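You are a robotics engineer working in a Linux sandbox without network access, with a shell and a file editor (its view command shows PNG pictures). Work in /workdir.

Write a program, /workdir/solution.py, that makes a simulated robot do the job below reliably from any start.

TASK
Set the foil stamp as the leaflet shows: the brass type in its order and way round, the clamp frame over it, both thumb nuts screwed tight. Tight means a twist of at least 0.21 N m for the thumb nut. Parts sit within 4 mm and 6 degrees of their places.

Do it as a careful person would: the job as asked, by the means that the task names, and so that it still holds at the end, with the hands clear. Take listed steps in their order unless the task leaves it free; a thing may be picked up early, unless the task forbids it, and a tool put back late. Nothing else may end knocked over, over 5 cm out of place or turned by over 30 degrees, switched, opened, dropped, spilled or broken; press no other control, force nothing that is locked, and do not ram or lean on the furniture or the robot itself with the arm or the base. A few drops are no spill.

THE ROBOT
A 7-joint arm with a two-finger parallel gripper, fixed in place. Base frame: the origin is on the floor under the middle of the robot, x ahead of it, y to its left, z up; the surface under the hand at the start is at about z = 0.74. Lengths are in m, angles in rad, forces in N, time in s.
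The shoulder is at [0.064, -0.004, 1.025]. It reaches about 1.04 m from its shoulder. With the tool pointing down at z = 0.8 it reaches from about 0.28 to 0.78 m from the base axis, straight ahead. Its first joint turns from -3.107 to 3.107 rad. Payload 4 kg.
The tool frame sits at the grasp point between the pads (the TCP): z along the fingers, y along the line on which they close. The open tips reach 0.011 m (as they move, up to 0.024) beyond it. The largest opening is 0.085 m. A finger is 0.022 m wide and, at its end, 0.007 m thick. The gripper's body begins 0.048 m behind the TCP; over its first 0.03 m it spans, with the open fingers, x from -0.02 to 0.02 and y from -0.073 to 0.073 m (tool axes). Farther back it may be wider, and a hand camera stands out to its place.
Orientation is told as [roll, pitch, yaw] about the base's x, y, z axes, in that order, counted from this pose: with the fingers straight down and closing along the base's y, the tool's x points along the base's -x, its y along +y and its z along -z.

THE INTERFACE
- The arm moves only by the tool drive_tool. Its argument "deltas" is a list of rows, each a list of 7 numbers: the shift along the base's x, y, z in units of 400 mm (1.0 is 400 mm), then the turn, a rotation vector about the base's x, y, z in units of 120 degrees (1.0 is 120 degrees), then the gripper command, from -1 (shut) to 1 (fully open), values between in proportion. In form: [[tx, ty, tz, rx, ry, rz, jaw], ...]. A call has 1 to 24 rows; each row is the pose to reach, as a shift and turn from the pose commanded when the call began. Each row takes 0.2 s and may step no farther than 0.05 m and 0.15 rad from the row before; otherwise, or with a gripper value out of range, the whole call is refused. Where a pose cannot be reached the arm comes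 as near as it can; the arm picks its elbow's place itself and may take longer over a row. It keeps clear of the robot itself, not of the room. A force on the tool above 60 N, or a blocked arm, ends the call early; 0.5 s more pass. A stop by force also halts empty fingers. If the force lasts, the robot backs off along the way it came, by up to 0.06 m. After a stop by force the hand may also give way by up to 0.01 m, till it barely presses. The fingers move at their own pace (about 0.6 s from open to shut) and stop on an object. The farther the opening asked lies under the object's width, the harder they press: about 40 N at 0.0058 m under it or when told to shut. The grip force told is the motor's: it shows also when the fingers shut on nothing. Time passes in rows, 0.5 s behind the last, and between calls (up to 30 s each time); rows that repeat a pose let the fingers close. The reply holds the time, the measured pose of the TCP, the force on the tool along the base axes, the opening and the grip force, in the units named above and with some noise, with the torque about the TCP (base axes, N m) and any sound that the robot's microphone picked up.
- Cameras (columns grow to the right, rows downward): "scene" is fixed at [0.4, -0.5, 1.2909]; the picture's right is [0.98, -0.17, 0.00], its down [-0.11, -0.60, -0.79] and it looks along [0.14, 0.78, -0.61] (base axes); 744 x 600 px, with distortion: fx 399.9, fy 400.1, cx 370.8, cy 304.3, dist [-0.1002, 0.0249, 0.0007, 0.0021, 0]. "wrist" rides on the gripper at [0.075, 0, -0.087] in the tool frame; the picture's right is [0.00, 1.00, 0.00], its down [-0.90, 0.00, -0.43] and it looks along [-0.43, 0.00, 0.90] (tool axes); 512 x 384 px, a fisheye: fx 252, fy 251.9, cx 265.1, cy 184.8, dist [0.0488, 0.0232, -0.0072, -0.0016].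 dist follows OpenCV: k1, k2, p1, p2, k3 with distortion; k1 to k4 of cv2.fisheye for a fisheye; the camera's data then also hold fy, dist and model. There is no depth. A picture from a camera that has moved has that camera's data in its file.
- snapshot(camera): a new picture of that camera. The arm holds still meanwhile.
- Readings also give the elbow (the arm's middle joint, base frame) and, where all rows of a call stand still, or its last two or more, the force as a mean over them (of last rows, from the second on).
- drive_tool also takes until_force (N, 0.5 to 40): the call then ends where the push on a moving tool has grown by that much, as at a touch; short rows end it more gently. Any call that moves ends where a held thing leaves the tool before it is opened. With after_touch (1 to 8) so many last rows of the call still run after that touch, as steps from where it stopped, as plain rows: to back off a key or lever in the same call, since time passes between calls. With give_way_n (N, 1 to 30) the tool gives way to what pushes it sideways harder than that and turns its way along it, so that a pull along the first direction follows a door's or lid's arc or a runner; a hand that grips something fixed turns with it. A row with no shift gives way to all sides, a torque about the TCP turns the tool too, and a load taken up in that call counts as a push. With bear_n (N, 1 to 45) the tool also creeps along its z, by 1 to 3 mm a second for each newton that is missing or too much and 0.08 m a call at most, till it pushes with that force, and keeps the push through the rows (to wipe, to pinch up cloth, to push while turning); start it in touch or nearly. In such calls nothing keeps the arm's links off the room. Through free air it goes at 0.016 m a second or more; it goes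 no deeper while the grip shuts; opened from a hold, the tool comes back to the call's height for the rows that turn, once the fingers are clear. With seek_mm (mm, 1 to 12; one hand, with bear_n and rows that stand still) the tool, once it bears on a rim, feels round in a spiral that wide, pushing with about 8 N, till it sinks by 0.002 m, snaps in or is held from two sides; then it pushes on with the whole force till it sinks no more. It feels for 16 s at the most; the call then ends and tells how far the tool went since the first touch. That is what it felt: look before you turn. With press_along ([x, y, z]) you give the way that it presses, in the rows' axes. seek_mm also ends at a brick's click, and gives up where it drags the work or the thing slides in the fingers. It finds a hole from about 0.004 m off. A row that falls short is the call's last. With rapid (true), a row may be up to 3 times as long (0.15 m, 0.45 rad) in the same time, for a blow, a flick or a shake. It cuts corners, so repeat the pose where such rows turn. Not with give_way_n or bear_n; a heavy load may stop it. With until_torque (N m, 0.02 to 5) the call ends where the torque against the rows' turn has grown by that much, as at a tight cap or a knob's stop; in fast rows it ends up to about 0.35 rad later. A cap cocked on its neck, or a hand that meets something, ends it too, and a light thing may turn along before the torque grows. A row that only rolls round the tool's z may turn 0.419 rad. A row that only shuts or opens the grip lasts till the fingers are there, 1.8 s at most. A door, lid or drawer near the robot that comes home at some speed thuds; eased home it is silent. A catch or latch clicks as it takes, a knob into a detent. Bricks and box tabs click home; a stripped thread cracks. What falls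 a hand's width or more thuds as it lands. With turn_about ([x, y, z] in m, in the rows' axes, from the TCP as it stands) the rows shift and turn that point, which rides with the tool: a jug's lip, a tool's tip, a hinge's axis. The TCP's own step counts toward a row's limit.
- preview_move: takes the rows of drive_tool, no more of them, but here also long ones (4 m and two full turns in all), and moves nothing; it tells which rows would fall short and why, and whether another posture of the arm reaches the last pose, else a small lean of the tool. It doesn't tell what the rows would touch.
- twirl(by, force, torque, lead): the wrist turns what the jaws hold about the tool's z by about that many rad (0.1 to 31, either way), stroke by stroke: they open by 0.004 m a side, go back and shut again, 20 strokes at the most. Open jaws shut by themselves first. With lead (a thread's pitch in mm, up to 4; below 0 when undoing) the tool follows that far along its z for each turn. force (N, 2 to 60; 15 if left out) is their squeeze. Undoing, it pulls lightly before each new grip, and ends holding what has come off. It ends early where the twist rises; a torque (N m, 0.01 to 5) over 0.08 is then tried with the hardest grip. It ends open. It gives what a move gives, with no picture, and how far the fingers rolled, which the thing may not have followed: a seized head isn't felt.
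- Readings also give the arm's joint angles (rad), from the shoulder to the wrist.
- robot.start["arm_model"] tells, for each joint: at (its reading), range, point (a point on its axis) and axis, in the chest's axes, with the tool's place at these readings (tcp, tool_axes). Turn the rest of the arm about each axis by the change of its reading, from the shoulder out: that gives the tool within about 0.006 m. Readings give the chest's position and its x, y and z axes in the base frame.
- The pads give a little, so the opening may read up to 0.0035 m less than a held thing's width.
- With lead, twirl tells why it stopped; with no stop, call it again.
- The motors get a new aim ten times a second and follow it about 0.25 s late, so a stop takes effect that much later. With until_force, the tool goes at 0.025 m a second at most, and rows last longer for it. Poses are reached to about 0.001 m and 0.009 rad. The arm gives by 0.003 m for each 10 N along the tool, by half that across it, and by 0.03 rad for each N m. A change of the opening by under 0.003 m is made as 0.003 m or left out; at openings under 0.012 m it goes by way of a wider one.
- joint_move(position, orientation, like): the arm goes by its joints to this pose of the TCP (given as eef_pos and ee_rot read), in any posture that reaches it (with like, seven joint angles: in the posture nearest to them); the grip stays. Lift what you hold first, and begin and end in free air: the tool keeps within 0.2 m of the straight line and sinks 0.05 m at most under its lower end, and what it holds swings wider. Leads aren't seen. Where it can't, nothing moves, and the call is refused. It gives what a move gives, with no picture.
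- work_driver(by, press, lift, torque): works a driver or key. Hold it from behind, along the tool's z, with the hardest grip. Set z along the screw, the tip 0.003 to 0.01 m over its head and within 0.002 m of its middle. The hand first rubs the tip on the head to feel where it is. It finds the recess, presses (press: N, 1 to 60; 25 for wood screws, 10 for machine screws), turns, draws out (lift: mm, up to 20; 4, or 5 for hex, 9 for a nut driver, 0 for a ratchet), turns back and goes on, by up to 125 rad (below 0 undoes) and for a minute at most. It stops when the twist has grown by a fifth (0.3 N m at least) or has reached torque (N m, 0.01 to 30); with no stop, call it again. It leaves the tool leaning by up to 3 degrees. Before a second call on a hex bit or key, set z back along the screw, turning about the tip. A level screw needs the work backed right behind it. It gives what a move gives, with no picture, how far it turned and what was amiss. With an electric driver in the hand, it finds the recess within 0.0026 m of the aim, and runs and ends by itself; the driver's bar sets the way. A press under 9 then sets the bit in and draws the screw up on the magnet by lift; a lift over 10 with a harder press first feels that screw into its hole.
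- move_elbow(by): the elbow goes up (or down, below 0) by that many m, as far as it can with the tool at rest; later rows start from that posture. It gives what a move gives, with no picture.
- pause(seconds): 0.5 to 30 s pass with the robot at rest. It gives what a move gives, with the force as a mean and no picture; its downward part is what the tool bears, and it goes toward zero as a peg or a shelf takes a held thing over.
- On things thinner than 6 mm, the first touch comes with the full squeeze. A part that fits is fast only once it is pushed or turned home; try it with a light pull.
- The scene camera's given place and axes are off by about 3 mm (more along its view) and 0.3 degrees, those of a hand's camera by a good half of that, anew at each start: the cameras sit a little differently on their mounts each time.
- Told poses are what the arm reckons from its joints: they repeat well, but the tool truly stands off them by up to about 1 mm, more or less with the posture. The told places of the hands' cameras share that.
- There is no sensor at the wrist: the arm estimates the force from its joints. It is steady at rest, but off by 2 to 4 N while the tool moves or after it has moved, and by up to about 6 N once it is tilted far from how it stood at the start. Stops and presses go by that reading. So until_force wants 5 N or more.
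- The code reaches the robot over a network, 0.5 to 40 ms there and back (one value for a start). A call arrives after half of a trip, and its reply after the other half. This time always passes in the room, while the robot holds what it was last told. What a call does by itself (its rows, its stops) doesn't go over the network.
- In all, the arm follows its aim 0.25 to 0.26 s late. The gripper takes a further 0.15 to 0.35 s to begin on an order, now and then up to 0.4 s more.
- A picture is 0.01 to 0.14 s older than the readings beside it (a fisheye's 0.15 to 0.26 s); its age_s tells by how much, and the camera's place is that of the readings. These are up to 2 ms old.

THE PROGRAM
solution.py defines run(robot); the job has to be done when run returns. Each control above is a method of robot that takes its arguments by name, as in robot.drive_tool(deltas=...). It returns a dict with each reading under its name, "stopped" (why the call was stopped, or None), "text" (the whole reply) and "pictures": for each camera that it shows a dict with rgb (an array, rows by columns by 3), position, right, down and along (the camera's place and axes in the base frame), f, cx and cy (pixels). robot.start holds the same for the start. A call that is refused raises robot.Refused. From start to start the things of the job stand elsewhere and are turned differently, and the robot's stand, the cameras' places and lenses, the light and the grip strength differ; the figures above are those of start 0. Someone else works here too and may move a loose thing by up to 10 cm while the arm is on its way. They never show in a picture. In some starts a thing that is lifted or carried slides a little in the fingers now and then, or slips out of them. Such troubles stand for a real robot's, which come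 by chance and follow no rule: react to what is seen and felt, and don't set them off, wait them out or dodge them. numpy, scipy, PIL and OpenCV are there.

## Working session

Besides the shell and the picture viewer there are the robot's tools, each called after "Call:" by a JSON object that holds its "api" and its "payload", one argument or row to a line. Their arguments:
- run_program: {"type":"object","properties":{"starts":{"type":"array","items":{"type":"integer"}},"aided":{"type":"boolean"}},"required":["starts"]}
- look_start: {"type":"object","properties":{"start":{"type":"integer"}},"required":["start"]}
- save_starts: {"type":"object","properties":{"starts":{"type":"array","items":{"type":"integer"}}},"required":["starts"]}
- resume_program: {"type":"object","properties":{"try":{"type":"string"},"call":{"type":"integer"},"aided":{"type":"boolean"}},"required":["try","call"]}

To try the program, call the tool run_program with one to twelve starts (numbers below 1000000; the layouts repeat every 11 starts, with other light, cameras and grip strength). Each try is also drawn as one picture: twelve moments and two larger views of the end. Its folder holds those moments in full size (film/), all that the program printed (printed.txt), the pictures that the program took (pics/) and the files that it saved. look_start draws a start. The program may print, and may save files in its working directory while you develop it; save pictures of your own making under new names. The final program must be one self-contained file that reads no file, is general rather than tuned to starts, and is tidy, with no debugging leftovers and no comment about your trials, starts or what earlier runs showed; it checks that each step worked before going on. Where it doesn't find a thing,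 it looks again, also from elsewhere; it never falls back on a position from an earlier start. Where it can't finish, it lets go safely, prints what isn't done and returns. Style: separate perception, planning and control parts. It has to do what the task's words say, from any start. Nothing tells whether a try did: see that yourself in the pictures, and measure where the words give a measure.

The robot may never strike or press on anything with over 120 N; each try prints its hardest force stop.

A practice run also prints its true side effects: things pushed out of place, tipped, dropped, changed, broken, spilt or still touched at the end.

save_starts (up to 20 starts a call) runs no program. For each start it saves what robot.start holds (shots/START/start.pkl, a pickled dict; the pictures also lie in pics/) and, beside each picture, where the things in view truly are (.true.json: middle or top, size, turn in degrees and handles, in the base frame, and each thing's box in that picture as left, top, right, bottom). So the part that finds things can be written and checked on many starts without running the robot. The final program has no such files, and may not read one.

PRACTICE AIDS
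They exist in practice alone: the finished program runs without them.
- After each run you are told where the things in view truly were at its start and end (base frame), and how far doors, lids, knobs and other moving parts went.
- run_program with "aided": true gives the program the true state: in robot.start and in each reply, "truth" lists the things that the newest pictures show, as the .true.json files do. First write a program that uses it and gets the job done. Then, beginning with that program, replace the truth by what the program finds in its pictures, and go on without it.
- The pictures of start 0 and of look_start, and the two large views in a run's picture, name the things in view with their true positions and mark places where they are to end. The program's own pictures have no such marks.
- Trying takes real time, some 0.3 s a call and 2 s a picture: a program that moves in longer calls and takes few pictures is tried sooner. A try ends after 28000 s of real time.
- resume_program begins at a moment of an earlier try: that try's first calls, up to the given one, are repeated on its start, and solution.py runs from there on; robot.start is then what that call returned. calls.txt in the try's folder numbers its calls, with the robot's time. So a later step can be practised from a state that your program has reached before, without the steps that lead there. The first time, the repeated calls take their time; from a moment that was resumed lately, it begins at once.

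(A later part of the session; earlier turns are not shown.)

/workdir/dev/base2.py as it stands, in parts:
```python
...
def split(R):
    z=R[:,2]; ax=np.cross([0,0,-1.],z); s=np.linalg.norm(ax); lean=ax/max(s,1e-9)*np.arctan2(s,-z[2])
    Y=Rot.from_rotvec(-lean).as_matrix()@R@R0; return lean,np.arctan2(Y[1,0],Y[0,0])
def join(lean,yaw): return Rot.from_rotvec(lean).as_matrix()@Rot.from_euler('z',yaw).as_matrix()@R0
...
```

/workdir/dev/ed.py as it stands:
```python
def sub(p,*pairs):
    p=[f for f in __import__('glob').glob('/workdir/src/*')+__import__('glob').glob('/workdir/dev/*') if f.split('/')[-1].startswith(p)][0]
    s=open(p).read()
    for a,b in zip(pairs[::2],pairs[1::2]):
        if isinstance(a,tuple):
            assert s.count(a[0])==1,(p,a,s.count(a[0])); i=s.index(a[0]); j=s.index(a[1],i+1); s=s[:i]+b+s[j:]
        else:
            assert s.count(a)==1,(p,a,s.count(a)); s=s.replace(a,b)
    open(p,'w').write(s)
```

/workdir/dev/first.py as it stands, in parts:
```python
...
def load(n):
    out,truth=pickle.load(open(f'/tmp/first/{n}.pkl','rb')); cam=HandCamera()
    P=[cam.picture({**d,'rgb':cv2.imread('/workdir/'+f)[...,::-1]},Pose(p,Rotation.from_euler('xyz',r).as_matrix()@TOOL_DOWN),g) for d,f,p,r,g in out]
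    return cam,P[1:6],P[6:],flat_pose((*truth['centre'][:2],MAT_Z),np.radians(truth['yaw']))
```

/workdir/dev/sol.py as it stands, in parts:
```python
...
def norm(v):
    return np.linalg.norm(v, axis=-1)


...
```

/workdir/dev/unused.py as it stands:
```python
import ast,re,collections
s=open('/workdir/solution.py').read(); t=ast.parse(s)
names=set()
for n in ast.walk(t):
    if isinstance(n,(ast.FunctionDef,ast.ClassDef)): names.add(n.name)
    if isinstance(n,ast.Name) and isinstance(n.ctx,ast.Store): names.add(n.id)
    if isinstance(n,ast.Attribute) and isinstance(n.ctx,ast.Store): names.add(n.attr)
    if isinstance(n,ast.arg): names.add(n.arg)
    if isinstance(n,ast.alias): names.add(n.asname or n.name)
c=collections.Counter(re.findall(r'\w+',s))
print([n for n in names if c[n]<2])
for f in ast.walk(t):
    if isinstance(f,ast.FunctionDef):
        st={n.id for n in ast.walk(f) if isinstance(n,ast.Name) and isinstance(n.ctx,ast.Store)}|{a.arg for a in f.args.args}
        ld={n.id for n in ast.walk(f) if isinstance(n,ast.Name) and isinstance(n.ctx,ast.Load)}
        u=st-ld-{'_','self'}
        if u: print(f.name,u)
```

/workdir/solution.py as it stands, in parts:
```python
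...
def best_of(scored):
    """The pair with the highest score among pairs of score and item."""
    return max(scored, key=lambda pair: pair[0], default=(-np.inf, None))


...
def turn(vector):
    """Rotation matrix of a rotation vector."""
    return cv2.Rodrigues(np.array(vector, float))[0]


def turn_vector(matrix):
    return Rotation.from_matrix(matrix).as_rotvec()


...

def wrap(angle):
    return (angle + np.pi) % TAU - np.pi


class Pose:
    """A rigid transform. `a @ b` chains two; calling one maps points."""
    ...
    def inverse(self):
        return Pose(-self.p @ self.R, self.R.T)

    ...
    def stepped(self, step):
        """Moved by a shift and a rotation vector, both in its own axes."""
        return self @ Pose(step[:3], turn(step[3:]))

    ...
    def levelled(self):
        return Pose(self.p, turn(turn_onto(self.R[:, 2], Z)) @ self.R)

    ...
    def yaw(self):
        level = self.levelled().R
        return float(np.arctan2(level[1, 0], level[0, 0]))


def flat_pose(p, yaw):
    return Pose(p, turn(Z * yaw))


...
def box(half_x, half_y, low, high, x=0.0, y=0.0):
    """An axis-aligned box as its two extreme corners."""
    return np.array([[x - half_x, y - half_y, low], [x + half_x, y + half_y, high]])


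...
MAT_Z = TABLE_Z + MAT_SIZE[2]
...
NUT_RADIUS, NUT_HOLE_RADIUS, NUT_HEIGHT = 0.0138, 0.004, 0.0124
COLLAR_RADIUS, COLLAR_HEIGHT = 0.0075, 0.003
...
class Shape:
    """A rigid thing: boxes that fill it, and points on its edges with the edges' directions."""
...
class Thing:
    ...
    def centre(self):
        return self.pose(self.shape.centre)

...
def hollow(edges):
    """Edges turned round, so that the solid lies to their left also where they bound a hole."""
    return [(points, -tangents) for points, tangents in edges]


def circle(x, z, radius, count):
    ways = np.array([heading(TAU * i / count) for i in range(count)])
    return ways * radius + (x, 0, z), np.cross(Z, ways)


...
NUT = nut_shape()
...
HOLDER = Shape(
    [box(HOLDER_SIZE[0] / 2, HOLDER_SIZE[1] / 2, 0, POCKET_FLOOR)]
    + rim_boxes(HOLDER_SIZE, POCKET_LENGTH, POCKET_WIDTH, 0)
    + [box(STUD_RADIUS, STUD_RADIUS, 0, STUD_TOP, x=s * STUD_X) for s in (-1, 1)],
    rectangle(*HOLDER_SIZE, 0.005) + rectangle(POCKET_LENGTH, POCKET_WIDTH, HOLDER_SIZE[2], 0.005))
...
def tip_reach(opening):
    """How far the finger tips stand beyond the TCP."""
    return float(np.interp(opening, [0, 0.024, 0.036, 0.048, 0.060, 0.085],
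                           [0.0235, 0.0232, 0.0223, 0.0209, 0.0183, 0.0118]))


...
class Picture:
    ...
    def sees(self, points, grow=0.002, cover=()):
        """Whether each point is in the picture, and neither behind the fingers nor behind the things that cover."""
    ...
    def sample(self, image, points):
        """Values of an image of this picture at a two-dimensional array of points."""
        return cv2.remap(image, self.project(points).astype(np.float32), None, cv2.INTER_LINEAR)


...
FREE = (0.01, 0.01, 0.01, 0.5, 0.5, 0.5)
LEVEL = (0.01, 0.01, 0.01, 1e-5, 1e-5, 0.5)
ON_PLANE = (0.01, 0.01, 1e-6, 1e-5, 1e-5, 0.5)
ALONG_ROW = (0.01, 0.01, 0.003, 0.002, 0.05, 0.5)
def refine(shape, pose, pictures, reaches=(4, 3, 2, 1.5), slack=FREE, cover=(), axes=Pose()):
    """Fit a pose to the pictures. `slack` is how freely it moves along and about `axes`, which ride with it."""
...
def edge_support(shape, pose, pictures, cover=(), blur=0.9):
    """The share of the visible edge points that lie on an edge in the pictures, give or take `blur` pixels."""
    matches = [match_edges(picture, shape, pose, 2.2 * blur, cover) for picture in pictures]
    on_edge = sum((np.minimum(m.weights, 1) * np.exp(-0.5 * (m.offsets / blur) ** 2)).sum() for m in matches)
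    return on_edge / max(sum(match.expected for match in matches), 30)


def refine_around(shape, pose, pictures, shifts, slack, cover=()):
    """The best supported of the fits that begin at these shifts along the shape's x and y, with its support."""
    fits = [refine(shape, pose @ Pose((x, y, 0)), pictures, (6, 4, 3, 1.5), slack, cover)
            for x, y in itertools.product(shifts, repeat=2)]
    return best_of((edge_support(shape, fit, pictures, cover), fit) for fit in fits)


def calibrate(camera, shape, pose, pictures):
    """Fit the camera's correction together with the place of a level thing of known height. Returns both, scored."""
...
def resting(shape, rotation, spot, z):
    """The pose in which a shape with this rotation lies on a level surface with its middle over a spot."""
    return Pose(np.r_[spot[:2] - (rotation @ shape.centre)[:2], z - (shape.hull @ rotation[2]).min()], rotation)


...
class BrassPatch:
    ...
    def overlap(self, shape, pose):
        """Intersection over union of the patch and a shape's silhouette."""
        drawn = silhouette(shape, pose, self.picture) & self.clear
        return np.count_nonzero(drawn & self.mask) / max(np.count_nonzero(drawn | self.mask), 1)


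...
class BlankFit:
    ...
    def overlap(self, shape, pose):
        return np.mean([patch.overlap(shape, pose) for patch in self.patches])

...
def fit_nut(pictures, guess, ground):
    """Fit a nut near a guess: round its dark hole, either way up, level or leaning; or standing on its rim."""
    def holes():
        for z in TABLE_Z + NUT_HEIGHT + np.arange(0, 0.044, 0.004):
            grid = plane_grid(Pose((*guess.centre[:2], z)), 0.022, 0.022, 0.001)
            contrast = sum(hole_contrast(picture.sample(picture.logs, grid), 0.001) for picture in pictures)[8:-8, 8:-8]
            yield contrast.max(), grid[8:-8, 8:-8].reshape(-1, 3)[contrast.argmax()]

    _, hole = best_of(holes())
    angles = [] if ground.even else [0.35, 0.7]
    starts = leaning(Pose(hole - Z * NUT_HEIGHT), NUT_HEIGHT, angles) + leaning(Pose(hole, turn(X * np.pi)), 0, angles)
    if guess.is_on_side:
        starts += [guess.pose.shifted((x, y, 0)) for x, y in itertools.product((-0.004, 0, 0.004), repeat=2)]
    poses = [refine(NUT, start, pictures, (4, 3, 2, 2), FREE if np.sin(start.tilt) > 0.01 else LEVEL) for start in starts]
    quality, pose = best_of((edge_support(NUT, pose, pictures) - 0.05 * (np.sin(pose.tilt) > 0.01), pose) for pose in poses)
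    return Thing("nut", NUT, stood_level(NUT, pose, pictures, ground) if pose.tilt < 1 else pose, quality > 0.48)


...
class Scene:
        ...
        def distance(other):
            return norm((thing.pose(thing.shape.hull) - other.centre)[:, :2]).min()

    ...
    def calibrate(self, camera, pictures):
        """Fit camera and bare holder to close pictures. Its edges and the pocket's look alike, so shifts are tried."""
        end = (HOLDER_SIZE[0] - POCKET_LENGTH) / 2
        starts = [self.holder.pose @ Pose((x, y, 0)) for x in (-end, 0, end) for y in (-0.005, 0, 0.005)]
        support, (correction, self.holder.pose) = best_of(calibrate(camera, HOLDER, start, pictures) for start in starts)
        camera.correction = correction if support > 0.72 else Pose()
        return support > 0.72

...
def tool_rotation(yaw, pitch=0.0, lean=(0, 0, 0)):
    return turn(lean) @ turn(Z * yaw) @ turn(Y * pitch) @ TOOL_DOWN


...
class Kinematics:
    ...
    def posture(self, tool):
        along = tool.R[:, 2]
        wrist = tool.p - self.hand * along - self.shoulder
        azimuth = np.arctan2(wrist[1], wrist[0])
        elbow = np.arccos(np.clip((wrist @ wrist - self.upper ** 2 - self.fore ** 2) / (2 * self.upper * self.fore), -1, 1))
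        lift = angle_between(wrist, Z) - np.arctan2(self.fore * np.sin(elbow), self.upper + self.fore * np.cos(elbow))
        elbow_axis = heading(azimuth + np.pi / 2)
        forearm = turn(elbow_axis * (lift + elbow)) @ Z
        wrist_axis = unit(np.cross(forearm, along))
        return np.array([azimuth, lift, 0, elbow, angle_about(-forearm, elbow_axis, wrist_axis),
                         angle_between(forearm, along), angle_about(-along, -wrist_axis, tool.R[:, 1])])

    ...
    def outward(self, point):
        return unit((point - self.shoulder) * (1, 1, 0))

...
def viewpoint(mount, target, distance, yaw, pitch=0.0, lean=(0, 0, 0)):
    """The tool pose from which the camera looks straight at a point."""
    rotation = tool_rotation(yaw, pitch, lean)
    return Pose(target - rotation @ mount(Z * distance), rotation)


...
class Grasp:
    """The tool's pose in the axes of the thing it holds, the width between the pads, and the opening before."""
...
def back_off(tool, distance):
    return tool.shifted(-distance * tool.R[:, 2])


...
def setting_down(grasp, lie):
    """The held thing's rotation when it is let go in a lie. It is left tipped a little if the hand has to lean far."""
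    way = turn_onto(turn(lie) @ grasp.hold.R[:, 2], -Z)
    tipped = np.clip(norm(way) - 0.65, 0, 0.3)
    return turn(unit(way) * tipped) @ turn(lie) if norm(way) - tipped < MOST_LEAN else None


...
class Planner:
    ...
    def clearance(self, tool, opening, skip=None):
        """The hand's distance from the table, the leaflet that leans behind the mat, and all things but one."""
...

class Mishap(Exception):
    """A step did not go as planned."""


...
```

```bash
cd /workdir; awk 'length>120{print FILENAME":"FNR":"$0}' src/*.py | sed 's#src/##'
```

```text
20_models.py:137:    return Shape(slabs + [box(0.0053, 0.0053, 0, COLLAR_HEIGHT)], rims, hollow([circle(0, NUT_HEIGHT, NUT_HOLE_RADIUS, 24)]))
40_finding.py:108:    return best_of(refine_around(shape, start, pictures, (-0.006, 0, 0.006), ON_PLANE) for start in [before] + starts)[1]
40_finding.py:119:        steps = [np.diff(one.sample(one.logs[..., 2], np.array([on, beside])), axis=0)[0, one.sees(on) & one.sees(beside)]
40_finding.py:302:        best = [best_of((self.overlap(shape, one), one) for one in (way.stepped(nudge) @ centre.inverse() for nudge in nudges))
40_finding.py:353:    poses = [refine(NUT, start, pictures, (4, 3, 2, 2), FREE if np.sin(start.tilt) > 0.01 else LEVEL) for start in starts]
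40_finding.py:354:    quality, pose = best_of((edge_support(NUT, pose, pictures) - 0.05 * (np.sin(pose.tilt) > 0.01), pose) for pose in poses)
40_finding.py:462:        return sorted((other for other in self.small_parts if other is not thing and distance(other) < 0.06), key=distance)
40_finding.py:477:        support, (correction, self.holder.pose) = best_of(calibrate(camera, HOLDER, start, pictures) for start in starts)
40_finding.py:559:        """Check and refine the pose of a loose part from just above it. Less is asked once it has been seen there twice."""
40_finding.py:606:        pose = refine(part.shape, expected, pictures, (4, 3, 2, 1.5), ALONG_ROW if len(pictures) > 1 else ON_PLANE, others)
50_planning.py:36:        elbow = np.arccos(np.clip((wrist @ wrist - self.upper ** 2 - self.fore ** 2) / (2 * self.upper * self.fore), -1, 1))
50_planning.py:55:        return Pose((*(self.shoulder + 0.5 * outward)[:2], 0.9), tool_rotation(np.arctan2(outward[1], outward[0]) + np.pi))
50_planning.py:96:    return Grasp(Pose(tip - along * tip_reach(width), np.c_[np.cross(closing, along), closing, along]), width, width + play)
50_planning.py:232:        for spin, far, lean in itertools.product((0, 0.4, -0.4, 0.8, -0.8), (0, 0.04), (0, 0.12, -0.12, 0.24, 0.36, 0.48)):
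50_planning.py:249:        stations = ((-1, 0, 0, 0.06), (-1, 0.3, -0.05, -0.04), (2, 0, -0.04, 0), (1, 0.3, -0.05, 0.04), (1, 0, 0, -0.06),
50_planning.py:259:        return [viewpoint(self.camera.mount, holder((x, 0, 0.02)), 0.17, holder.yaw + (x < 0) * np.pi) for x in (-0.01, 0.01)]
50_planning.py:304:        clear = min(self.clearance(tool, grasp.opening, skip), self.clearance(back_off(tool, 0.02), grasp.opening, skip))
50_planning.py:339:                rests = [[resting(shape, yaw @ rotation, spot, MAT_Z) for rotation in (setting_down(grasp, lie), turn(lie))]
70_control.py:46:            rows = [[*(pose.p - origin.p) / 0.4, *turn_vector(pose.R @ origin.R.T) / np.radians(120), jaw] for pose in part]
```

```bash
cd /workdir; rm -rf /tmp/src_c2; cp -r src /tmp/src_c2; cat > /tmp/e.py <<'E'
import sys; sys.path.insert(0,'/workdir/dev')
from ed import sub
sub('10_','''def wrap(angle):''','''def bearing(way):
    return float(np.arctan2(way[1], way[0]))


def wrap(angle):''',
'''        level = self.levelled().R
        return float(np.arctan2(level[1, 0], level[0, 0]))
''','''        return bearing(self.levelled().R[:, 0])
''')
sub('20_','''    return Shape(slabs + [box(0.0053, 0.0053, 0, COLLAR_HEIGHT)], rims, hollow([circle(0, NUT_HEIGHT, NUT_HOLE_RADIUS, 24)]))
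''','''    hole = hollow([circle(0, NUT_HEIGHT, NUT_HOLE_RADIUS, 24)])
    return Shape(slabs + [box(0.0053, 0.0053, 0, COLLAR_HEIGHT)], rims, hole)
''')
sub('40_','''    return best_of(refine_around(shape, start, pictures, (-0.006, 0, 0.006), ON_PLANE) for start in [before] + starts)[1]
''','''    fits = [refine_around(shape, start, pictures, (-0.006, 0, 0.006), ON_PLANE) for start in [before] + starts]
    return best_of(fits)[1]
''',
'''        steps = [np.diff(one.sample(one.logs[..., 2], np.array([on, beside])), axis=0)[0, one.sees(on) & one.sees(beside)]
                 for one in pictures]
''','''        blues = [one.sample(one.logs[..., 2], np.array([on, beside])) for one in pictures]
        steps = [(blue[1] - blue[0])[one.sees(on) & one.sees(beside)] for blue, one in zip(blues, pictures)]
''',
'''        best = [best_of((self.overlap(shape, one), one) for one in (way.stepped(nudge) @ centre.inverse() for nudge in nudges))
                for way in turned]
''','''        nudged = [[way.stepped(nudge) @ centre.inverse() for nudge in nudges] for way in turned]
        best = [best_of((self.overlap(shape, one), one) for one in poses) for poses in nudged]
''',
'''    poses = [refine(NUT, start, pictures, (4, 3, 2, 2), FREE if np.sin(start.tilt) > 0.01 else LEVEL) for start in starts]
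    quality, pose = best_of((edge_support(NUT, pose, pictures) - 0.05 * (np.sin(pose.tilt) > 0.01), pose) for pose in poses)
''','''    poses = [refine(NUT, start, pictures, (4, 3, 2, 2), FREE if leans(start) else LEVEL) for start in starts]
    quality, pose = best_of((edge_support(NUT, pose, pictures) - 0.05 * leans(pose), pose) for pose in poses)
''',
'''    _, hole = best_of(holes())
''','''    def leans(pose):
        return np.sin(pose.tilt) > 0.01

    _, hole = best_of(holes())
''',
'''        return sorted((other for other in self.small_parts if other is not thing and distance(other) < 0.06), key=distance)
''','''        near = [other for other in self.small_parts if other is not thing and distance(other) < 0.06]
        return sorted(near, key=distance)
''',
'''        support, (correction, self.holder.pose) = best_of(calibrate(camera, HOLDER, start, pictures) for start in starts)
        camera.correction = correction if support > 0.72 else Pose()
        return support > 0.72
''','''        support, (correction, pose) = best_of(calibrate(camera, HOLDER, start, pictures) for start in starts)
        self.holder.pose, self.holder.sure = pose, support > 0.72
        camera.correction = correction if self.holder.sure else Pose()
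        return self.holder.sure
''',
'''"""Check and refine the pose of a loose part from just above it. Less is asked once it has been seen there twice."""''',
'''"""Check and refine a loose part's pose from just above it. Less is asked once it was seen there twice."""''',
'''        pose = refine(part.shape, expected, pictures, (4, 3, 2, 1.5), ALONG_ROW if len(pictures) > 1 else ON_PLANE, others)
''','''        slack = ALONG_ROW if len(pictures) > 1 else ON_PLANE
        pose = refine(part.shape, expected, pictures, (4, 3, 2, 1.5), slack, others)
''')
sub('50_','''        azimuth = np.arctan2(wrist[1], wrist[0])
        elbow = np.arccos(np.clip((wrist @ wrist - self.upper ** 2 - self.fore ** 2) / (2 * self.upper * self.fore), -1, 1))
''','''        cosine = (wrist @ wrist - self.upper ** 2 - self.fore ** 2) / (2 * self.upper * self.fore)
        azimuth, elbow = bearing(wrist), np.arccos(np.clip(cosine, -1, 1))
''',
'''tool_rotation(np.arctan2(outward[1], outward[0]) + np.pi))''','''tool_rotation(bearing(outward) + np.pi))''',
'''    return Grasp(Pose(tip - along * tip_reach(width), np.c_[np.cross(closing, along), closing, along]), width, width + play)
''','''    hold = Pose(tip - along * tip_reach(width), np.c_[np.cross(closing, along), closing, along])
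    return Grasp(hold, width, width + play)
''',
'''        for spin, far, lean in itertools.product((0, 0.4, -0.4, 0.8, -0.8), (0, 0.04), (0, 0.12, -0.12, 0.24, 0.36, 0.48)):
            tool = viewpoint(self.camera.mount, point, distance + far, np.arctan2(outward[1], outward[0]) + roll + spin,
''','''        spins, leans = (0, 0.4, -0.4, 0.8, -0.8), (0, 0.12, -0.12, 0.24, 0.36, 0.48)
        for spin, far, lean in itertools.product(spins, (0, 0.04), leans):
            tool = viewpoint(self.camera.mount, point, distance + far, bearing(outward) + roll + spin,
''',
'''        stations = ((-1, 0, 0, 0.06), (-1, 0.3, -0.05, -0.04), (2, 0, -0.04, 0), (1, 0.3, -0.05, 0.04), (1, 0, 0, -0.06),
                    (0.4, -0.4, -0.04, 0))
        around = flat_pose(holder.p + Z * 0.01, np.arctan2(*(holder.R[1::-1, 1] * np.sign(holder.R[:, 1] @ outward))))
''','''        stations = ((-1, 0, 0, 0.06), (-1, 0.3, -0.05, -0.04), (2, 0, -0.04, 0),
                    (1, 0.3, -0.05, 0.04), (1, 0, 0, -0.06), (0.4, -0.4, -0.04, 0))
        around = flat_pose(holder.p + Z * 0.01, bearing(holder.R[:, 1] * np.sign(holder.R[:, 1] @ outward)))
''',
'''holder.yaw + (x < 0) * np.pi) for x in (-0.01, 0.01)]''','''holder.yaw + (x < 0) * np.pi)
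                for x in (-0.01, 0.01)]''',
'''        clear = min(self.clearance(tool, grasp.opening, skip), self.clearance(back_off(tool, 0.02), grasp.opening, skip))
''','''        clear = min(self.clearance(back_off(tool, back), grasp.opening, skip) for back in (0, 0.02))
''',
'''                rests = [[resting(shape, yaw @ rotation, spot, MAT_Z) for rotation in (setting_down(grasp, lie), turn(lie))]
                         for yaw in yaws]
''','''                rotations = setting_down(grasp, lie), turn(lie)
                rests = [[resting(shape, yaw @ rotation, spot, MAT_Z) for rotation in rotations] for yaw in yaws]
''')
sub('70_','''            rows = [[*(pose.p - origin.p) / 0.4, *turn_vector(pose.R @ origin.R.T) / np.radians(120), jaw] for pose in part]
''','''            rows = [[*(pose.p - origin.p) / SHIFT_UNIT, *turn_vector(pose.R @ origin.R.T) / TURN_UNIT, jaw]
                    for pose in part]
''','''class Mishap(Exception):''','''SHIFT_UNIT, TURN_UNIT = 0.4, np.radians(120)


class Mishap(Exception):''')
E
./py /tmp/e.py; dev/build.sh; dev/build.sh final; awk 'length>120' solution.py | wc -l; ./py dev/unused.py; cat dev/build.sh; cat dev/log.py | head -80 | cut -c1-200
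```

```text
0
['__matmul__', '__call__']
#!/bin/bash
cd /workdir
python3 - "$@" <<'PY'
import glob,sys
s=''.join(open(f).read() for f in sorted(glob.glob('src/[0-9]*.py')))
s=s.replace('#GLYPHS\n',open('src/glyphs.txt').read())
open('dev/sol.py','w').write(s)
if len(sys.argv)>1:
    extra=''.join(open(f).read() for f in sys.argv[1:] if f!='final')
    open('solution.py','w').write(s+extra)
PY


# ---- development only: recorder and trace ----
import pickle, time as _time, traceback as _tb
np.set_printoptions(suppress=True,precision=2,linewidth=200)
TR=[]; STATE={}
def tr(*a):
    rec=STATE.get('rec'); TR.append(f"[{rec.n if rec else 0} t={rec.t if rec else 0:.0f}] "+' '.join(str(x) for x in a))
def _pack(r):
    r=dict(r); r['pictures']={k:{**v,'rgb':None} for k,v in r.get('pictures',{}).items() if k=='wrist'}
    return r
class Recorder:
    def __init__(s,robot):
        s.robot=robot; s.start=robot.start; s.Refused=robot.Refused; s.log=[('start',{},_pack(robot.start))]; s.n=0; s.t=0; s.truth=robot.start.get('truth')
    def __getattr__(s,name):
        def f(**k):
            if s.n>1200: raise RuntimeError('dev cap on calls')
            try: r=getattr(s.robot,name)(**k)
            except s.robot.Refused as e:
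                s.log.append((name,k,str(e))); raise
            s.log.append((name,k,_pack(r) if name=='snapshot' else {**r,'pictures':{}})); s.n+=1; s.t=r.get('time',s.t)
            if name=='snapshot': s.truth=r.get('truth')
            if r.get('stopped') and 'until_force' not in k and name!='twirl': tr('STOP',name,r['stopped'])
            for key in r:
                if 'sound' in key or 'hear' in key: tr('SOUND',r[key])
            if name in('move_elbow','joint_move') or 'seek_mm' in k: tr(name,'seek' if 'seek_mm' in k else '',r['joint angles'],r['stopped'])
            return r
        return f
def _true(name,pose,shape):
    t=STATE['rec'].truth
    if not t: return ''
    c=pose(shape.centre+(Z*.00135 if name in WORD or name=='brass' else 0)); key={'frame':'frame','nut':'nut','brass':'brass'}.get(name,f'brass {name.lower()} ')
    t=[x for x in t if key in x['name']]
    if not t: return 'notruth'
    t=min(t,key=lambda x:norm(c-x['centre']))
    return f"err{np.round((c-t['centre'])*1e3,1)} yaw{(np.degrees(pose.yaw)-t['yaw']+90)%180-90 if name!='nut' else 0:.1f} tilt{np.degrees(pose.tilt):.0f}/{t['tilt']}"
def _th(t): return f"{t.name}{'' if t.sure else '?'}({t.centre[0]*1e3:.0f},{t.centre[1]*1e3:.0f}{',t%d'%np.degrees(t.pose.tilt) if t.pose.tilt>.01 else ''})"
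def _wrap(owner,name,after,before=None):
    g=owner if isinstance(owner,dict) else None
    f=g[name] if g else getattr(owner,name)
    def w(*a,**k):
        pre=before(*a,**k) if before else None
        try: r=f(*a,**k)
        except Mishap as e:
            if not getattr(e,'seen',0): tr('MISHAP',name,e); e.seen=1
            raise
        if after:
            m=after(r,pre,*a,**k)
            if m: tr(name,m)
        return r
    if g: g[name]=w
    else: setattr(owner,name,w)
def _st(step): return "d[%.1f %.1f %.1f]r[%.1f %.1f %.1f]"%(*step[:3]*1e3,*np.degrees(step[3:]))
_wrap(Job,'find_holder',lambda r,p,j:f"holder {j.scene.holder.pose.p*1e3} {np.degrees(j.scene.holder.pose.yaw):.2f} {j.scene.holder.sure} cam {_st(Pose().step_to(j.arm.camera.correction))} "+' '.join(
_wrap(Job,'search',lambda r,p,j:' '.join(map(_th,j.scene.loose)))
_wrap(Job,'examine',lambda r,p,j,t:(f"{p} -> "+' '.join(_th(t)+_true(t.name,t.pose,t.shape) for t in j.scene.frames)) if t.name=='frame' else f"{p} -> {_th(t) if t in j.scene.loose else 'GONE'} {_true
_wrap(Scene,'confirm',lambda r,p,s,t,pic:f"{t.name} {r} {_st(p.step_to(t.pose))} sup {edge_support(t.shape,t.pose,[pic]):.2f} {_true(t.name,t.pose,t.shape)}",lambda s,t,pic:t.pose)
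_wrap(Job,'pick',lambda r,p,j,t,g:f"{t.name} {r} lean {np.degrees(lean_of(j.arm.pose)):.0f} gap {j.arm.gap} grip {j.arm.reading['grasp_force']} q{j.arm.joints}")
_wrap(Job,'look_in_hand',lambda r,p,j:f"{r[1].name} {_st(p.inverse().step_to(j.held.hold.inverse()))} sup {edge_support(r[1].shape,r[1].pose,[r[0]]):.2f} {_true(r[1].name,r[1].pose,r[1].shape)}",lambd
_wrap(Scene,'track_holder',lambda r,p,s,ps,cover=():f"{r} {_st(p.step_to(s.holder.pose))} sup {edge_support(HOLDER,s.holder.pose,ps,list(cover)+s.loose+s.fitted_things):.2f}",lambda s,*a:s.holder.pose
_wrap(Arm,'lower',lambda r,p,a,t,**k:f"{r*1e3:.1f} {_st(t.step_to(a.pose))} F{a.reading['force']}")
_wrap(Arm,'twirl',lambda r,p,a,x,t,**k:f"{x} {t:.2f} -> {r} strokes {a.reading['strokes']} z {a.pose.p[2]:.4f} {a.reading['stopped']}")
_wrap(Scene,'measure_fitted',lambda r,p,s,n,ps:f"{n.name} {r} {(n.pose.p-(type_place(n.name).p if n.name in WORD else 0))[:2]*1e3}")
_wrap(Scene,'measure_nut',lambda r,p,s,st,ps:f"{r} {s.nut_on(st).pose.p[2]*1e3 if s.nut_on(st) else None} "+str([(t['foot_top_z'],t['yaw']) for t in STATE['rec'].truth or [] if 'nut' in t['name']]))
_wrap(Job,'put_down',lambda r,p,j,rest:f"at {rest.p*1e3} tilt {np.degrees(rest.tilt):.0f}")
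_wrap(Planner,'can_place',lambda r,p,pl,t,g:None if r else f"ease {pl.ease(t):.2f} "+str([(_th(x),round(hand_gap(t,g.width,x)*1e3,1)) for x in pl.scene.things if hand_gap(t,g.width,x)<.003]))
for _n in ('fetch','restage','set_type','set_frame','set_nut','free_hand','sink','verify','sight_holder','take_stock','check_row'): _wrap(Job,_n,None)
for _n in ('travel','settle','call'): _wrap(Arm,_n,None)
def run(robot):
    rec=STATE['rec']=Recorder(robot); t0=_time.process_time()
    try:
        STATE['job']=job=Job(rec); job.run()
    except Exception:
        tr(_tb.format_exc()); print(_tb.format_exc()[-600:])
    finally:
        tr('cpu',round(_time.process_time()-t0))
        if not STATE.get('replay'):
            open('trace.txt','w').write('\n'.join(TR)+'\n'); pickle.dump(rec.log,open('log.pkl','wb'))

MOST_MISHAPS=10
```

```bash
cd /workdir; cat > dev/s1.py <<'E'
import glob,pickle,re,numpy as np
np.set_printoptions(suppress=True,precision=0,linewidth=200)
out=[]
for d in sorted(glob.glob('/workdir/runs/0*_start*')):
    try: tr=open(d+'/trace.txt').read().split('\n'); 
    except: continue
    ev=[]
    for i,l in enumerate(tr):
        if 'STOP' in l and 'held thing left' in l:
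            pk=[x for x in tr[:i] if '] pick ' in x and 'True' in x]
            if pk and 'pick nut' in pk[-1] and 'CHAOS' not in ' '.join(tr[max(0,i-1):i+1]): ev.append(int(l[1:].split()[0]))
    if not ev: continue
    log=[e for e in pickle.load(open(d+'/log.pkl','rb')) if not isinstance(e[2],str)]
    for n in ev:
        p=np.array(log[n][2]['eef_pos']); 
        before=[e[2]['truth'] for e in log[:n] if e[2].get('truth') and e[0]=='snapshot']
        if not before: continue
        known=[np.array(t['centre']) for T in before[-25:] for t in T if 'nut' in t['name'] and np.linalg.norm(np.array(t['centre'])[:2]-np.array(log[n-1][2]['eef_pos'])[:2])>.03]
        res=None
        for e in log[n:n+150]:
            for t in (e[2].get('truth') or []) if e[0]=='snapshot' else []:
                if 'nut' in t['name'] and all(np.linalg.norm(np.array(t['centre'])-k)>.008 for k in known): res=t;break
            if res:break
        print(d[-12:],n,p*1e3,res and (np.array(res['centre'])-p)[:2]*1e3,res and (res['centre'][2],res['tilt']))
E
./py dev/s1.py 2>&1 | cut -c1-140
```

```text
/017_start22 453 [ 578. -171.  830.] [-10. -25.] (0.754, 0)
Traceback (most recent call last):
  File "/workdir/dev/s1.py", line 18, in <module>
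    known=[np.array(t['centre']) for T in before[-25:] for t in T if 'nut' in t['name'] and np.linalg.norm(np.array(t['centre'])[:2]-np.arra
                                                                                                                                            
KeyError: 'eef_pos'
```

```bash
cd /workdir; sed -i "s/np.array(log\[n-1\]\[2\]\['eef_pos'\])/np.array([e for e in log[:n] if 'eef_pos' in e[2]][-1][2]['eef_pos'])/; s/p=np.array(log\[n\]\[2\]\['eef_pos'\])/p=np.array([e for e in log[:n+1] if 'eef_pos' in e[2]][-1][2]['eef_pos'])/" dev/s1.py; ./py dev/s1.py 2>&1 | cut -c1-140
```

```text
/017_start22 453 [ 578. -171.  830.] [-10. -25.] (0.754, 0)
/017_start22 476 [ 335. -109.  778.] [1. 1.] (0.746, 0)
018_start101 411 [418. -32. 830.] [ 31. -14.] (0.746, 0)
018_start101 485 [512.  41. 830.] [-29. -40.] (0.754, 0)
018_start113 559 [ 535. -160.  830.] [-25. -57.] (0.754, 0)
019_start123 421 [ 422. -141.  791.] [-2.  3.] (0.746, 0)
25_start1009 419 [ 487. -353.  830.] [-108.  -25.] (0.746, 180)
028_start231 674 [421. -84. 830.] [  2. -21.] (0.746, 0)
028_start234 736 [ 555. -152.  830.] [ -7. -45.] (0.754, 0)
028_start235 771 [ 560. -269.  830.] [ -7. -16.] (0.754, 0)
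028_start235 856 [ 582. -128.  830.] [ -7. -50.] (0.754, 0)
028_start236 752 [ 531. -402.  830.] [ -7. -12.] (0.754, 0)
028_start238 682 [ 492. -192.  830.] [  8. -46.] (0.754, 180)
028_start239 652 [ 372. -267.  830.] [-12.  -7.] (0.746, 0)
029_start247 538 [ 582. -384.  830.] [ -9. -28.] (0.754, 0)
029_start247 561 [ 516. -424.  830.] [ 32. -45.] (0.746, 180)
029_start247 657 [ 539. -356.  831.] [  50. -134.] (0.746, 180)
029_start248 424 [ 608. -129.  830.] [-39. -26.] (0.754, 0)
029_start248 513 [626.  -8. 829.] [-40. -89.] (0.754, 180)
```

```bash
cd /workdir; dev/build.sh final; cp solution.py /tmp/solution_c2.py; rm -rf /tmp/src_c2; cp -r src /tmp/src_c2; tail -4 solution.py; grep -c "open(\|pickle\|truth" solution.py
```

```text
def run(robot):
    Job(robot).run()
0
```

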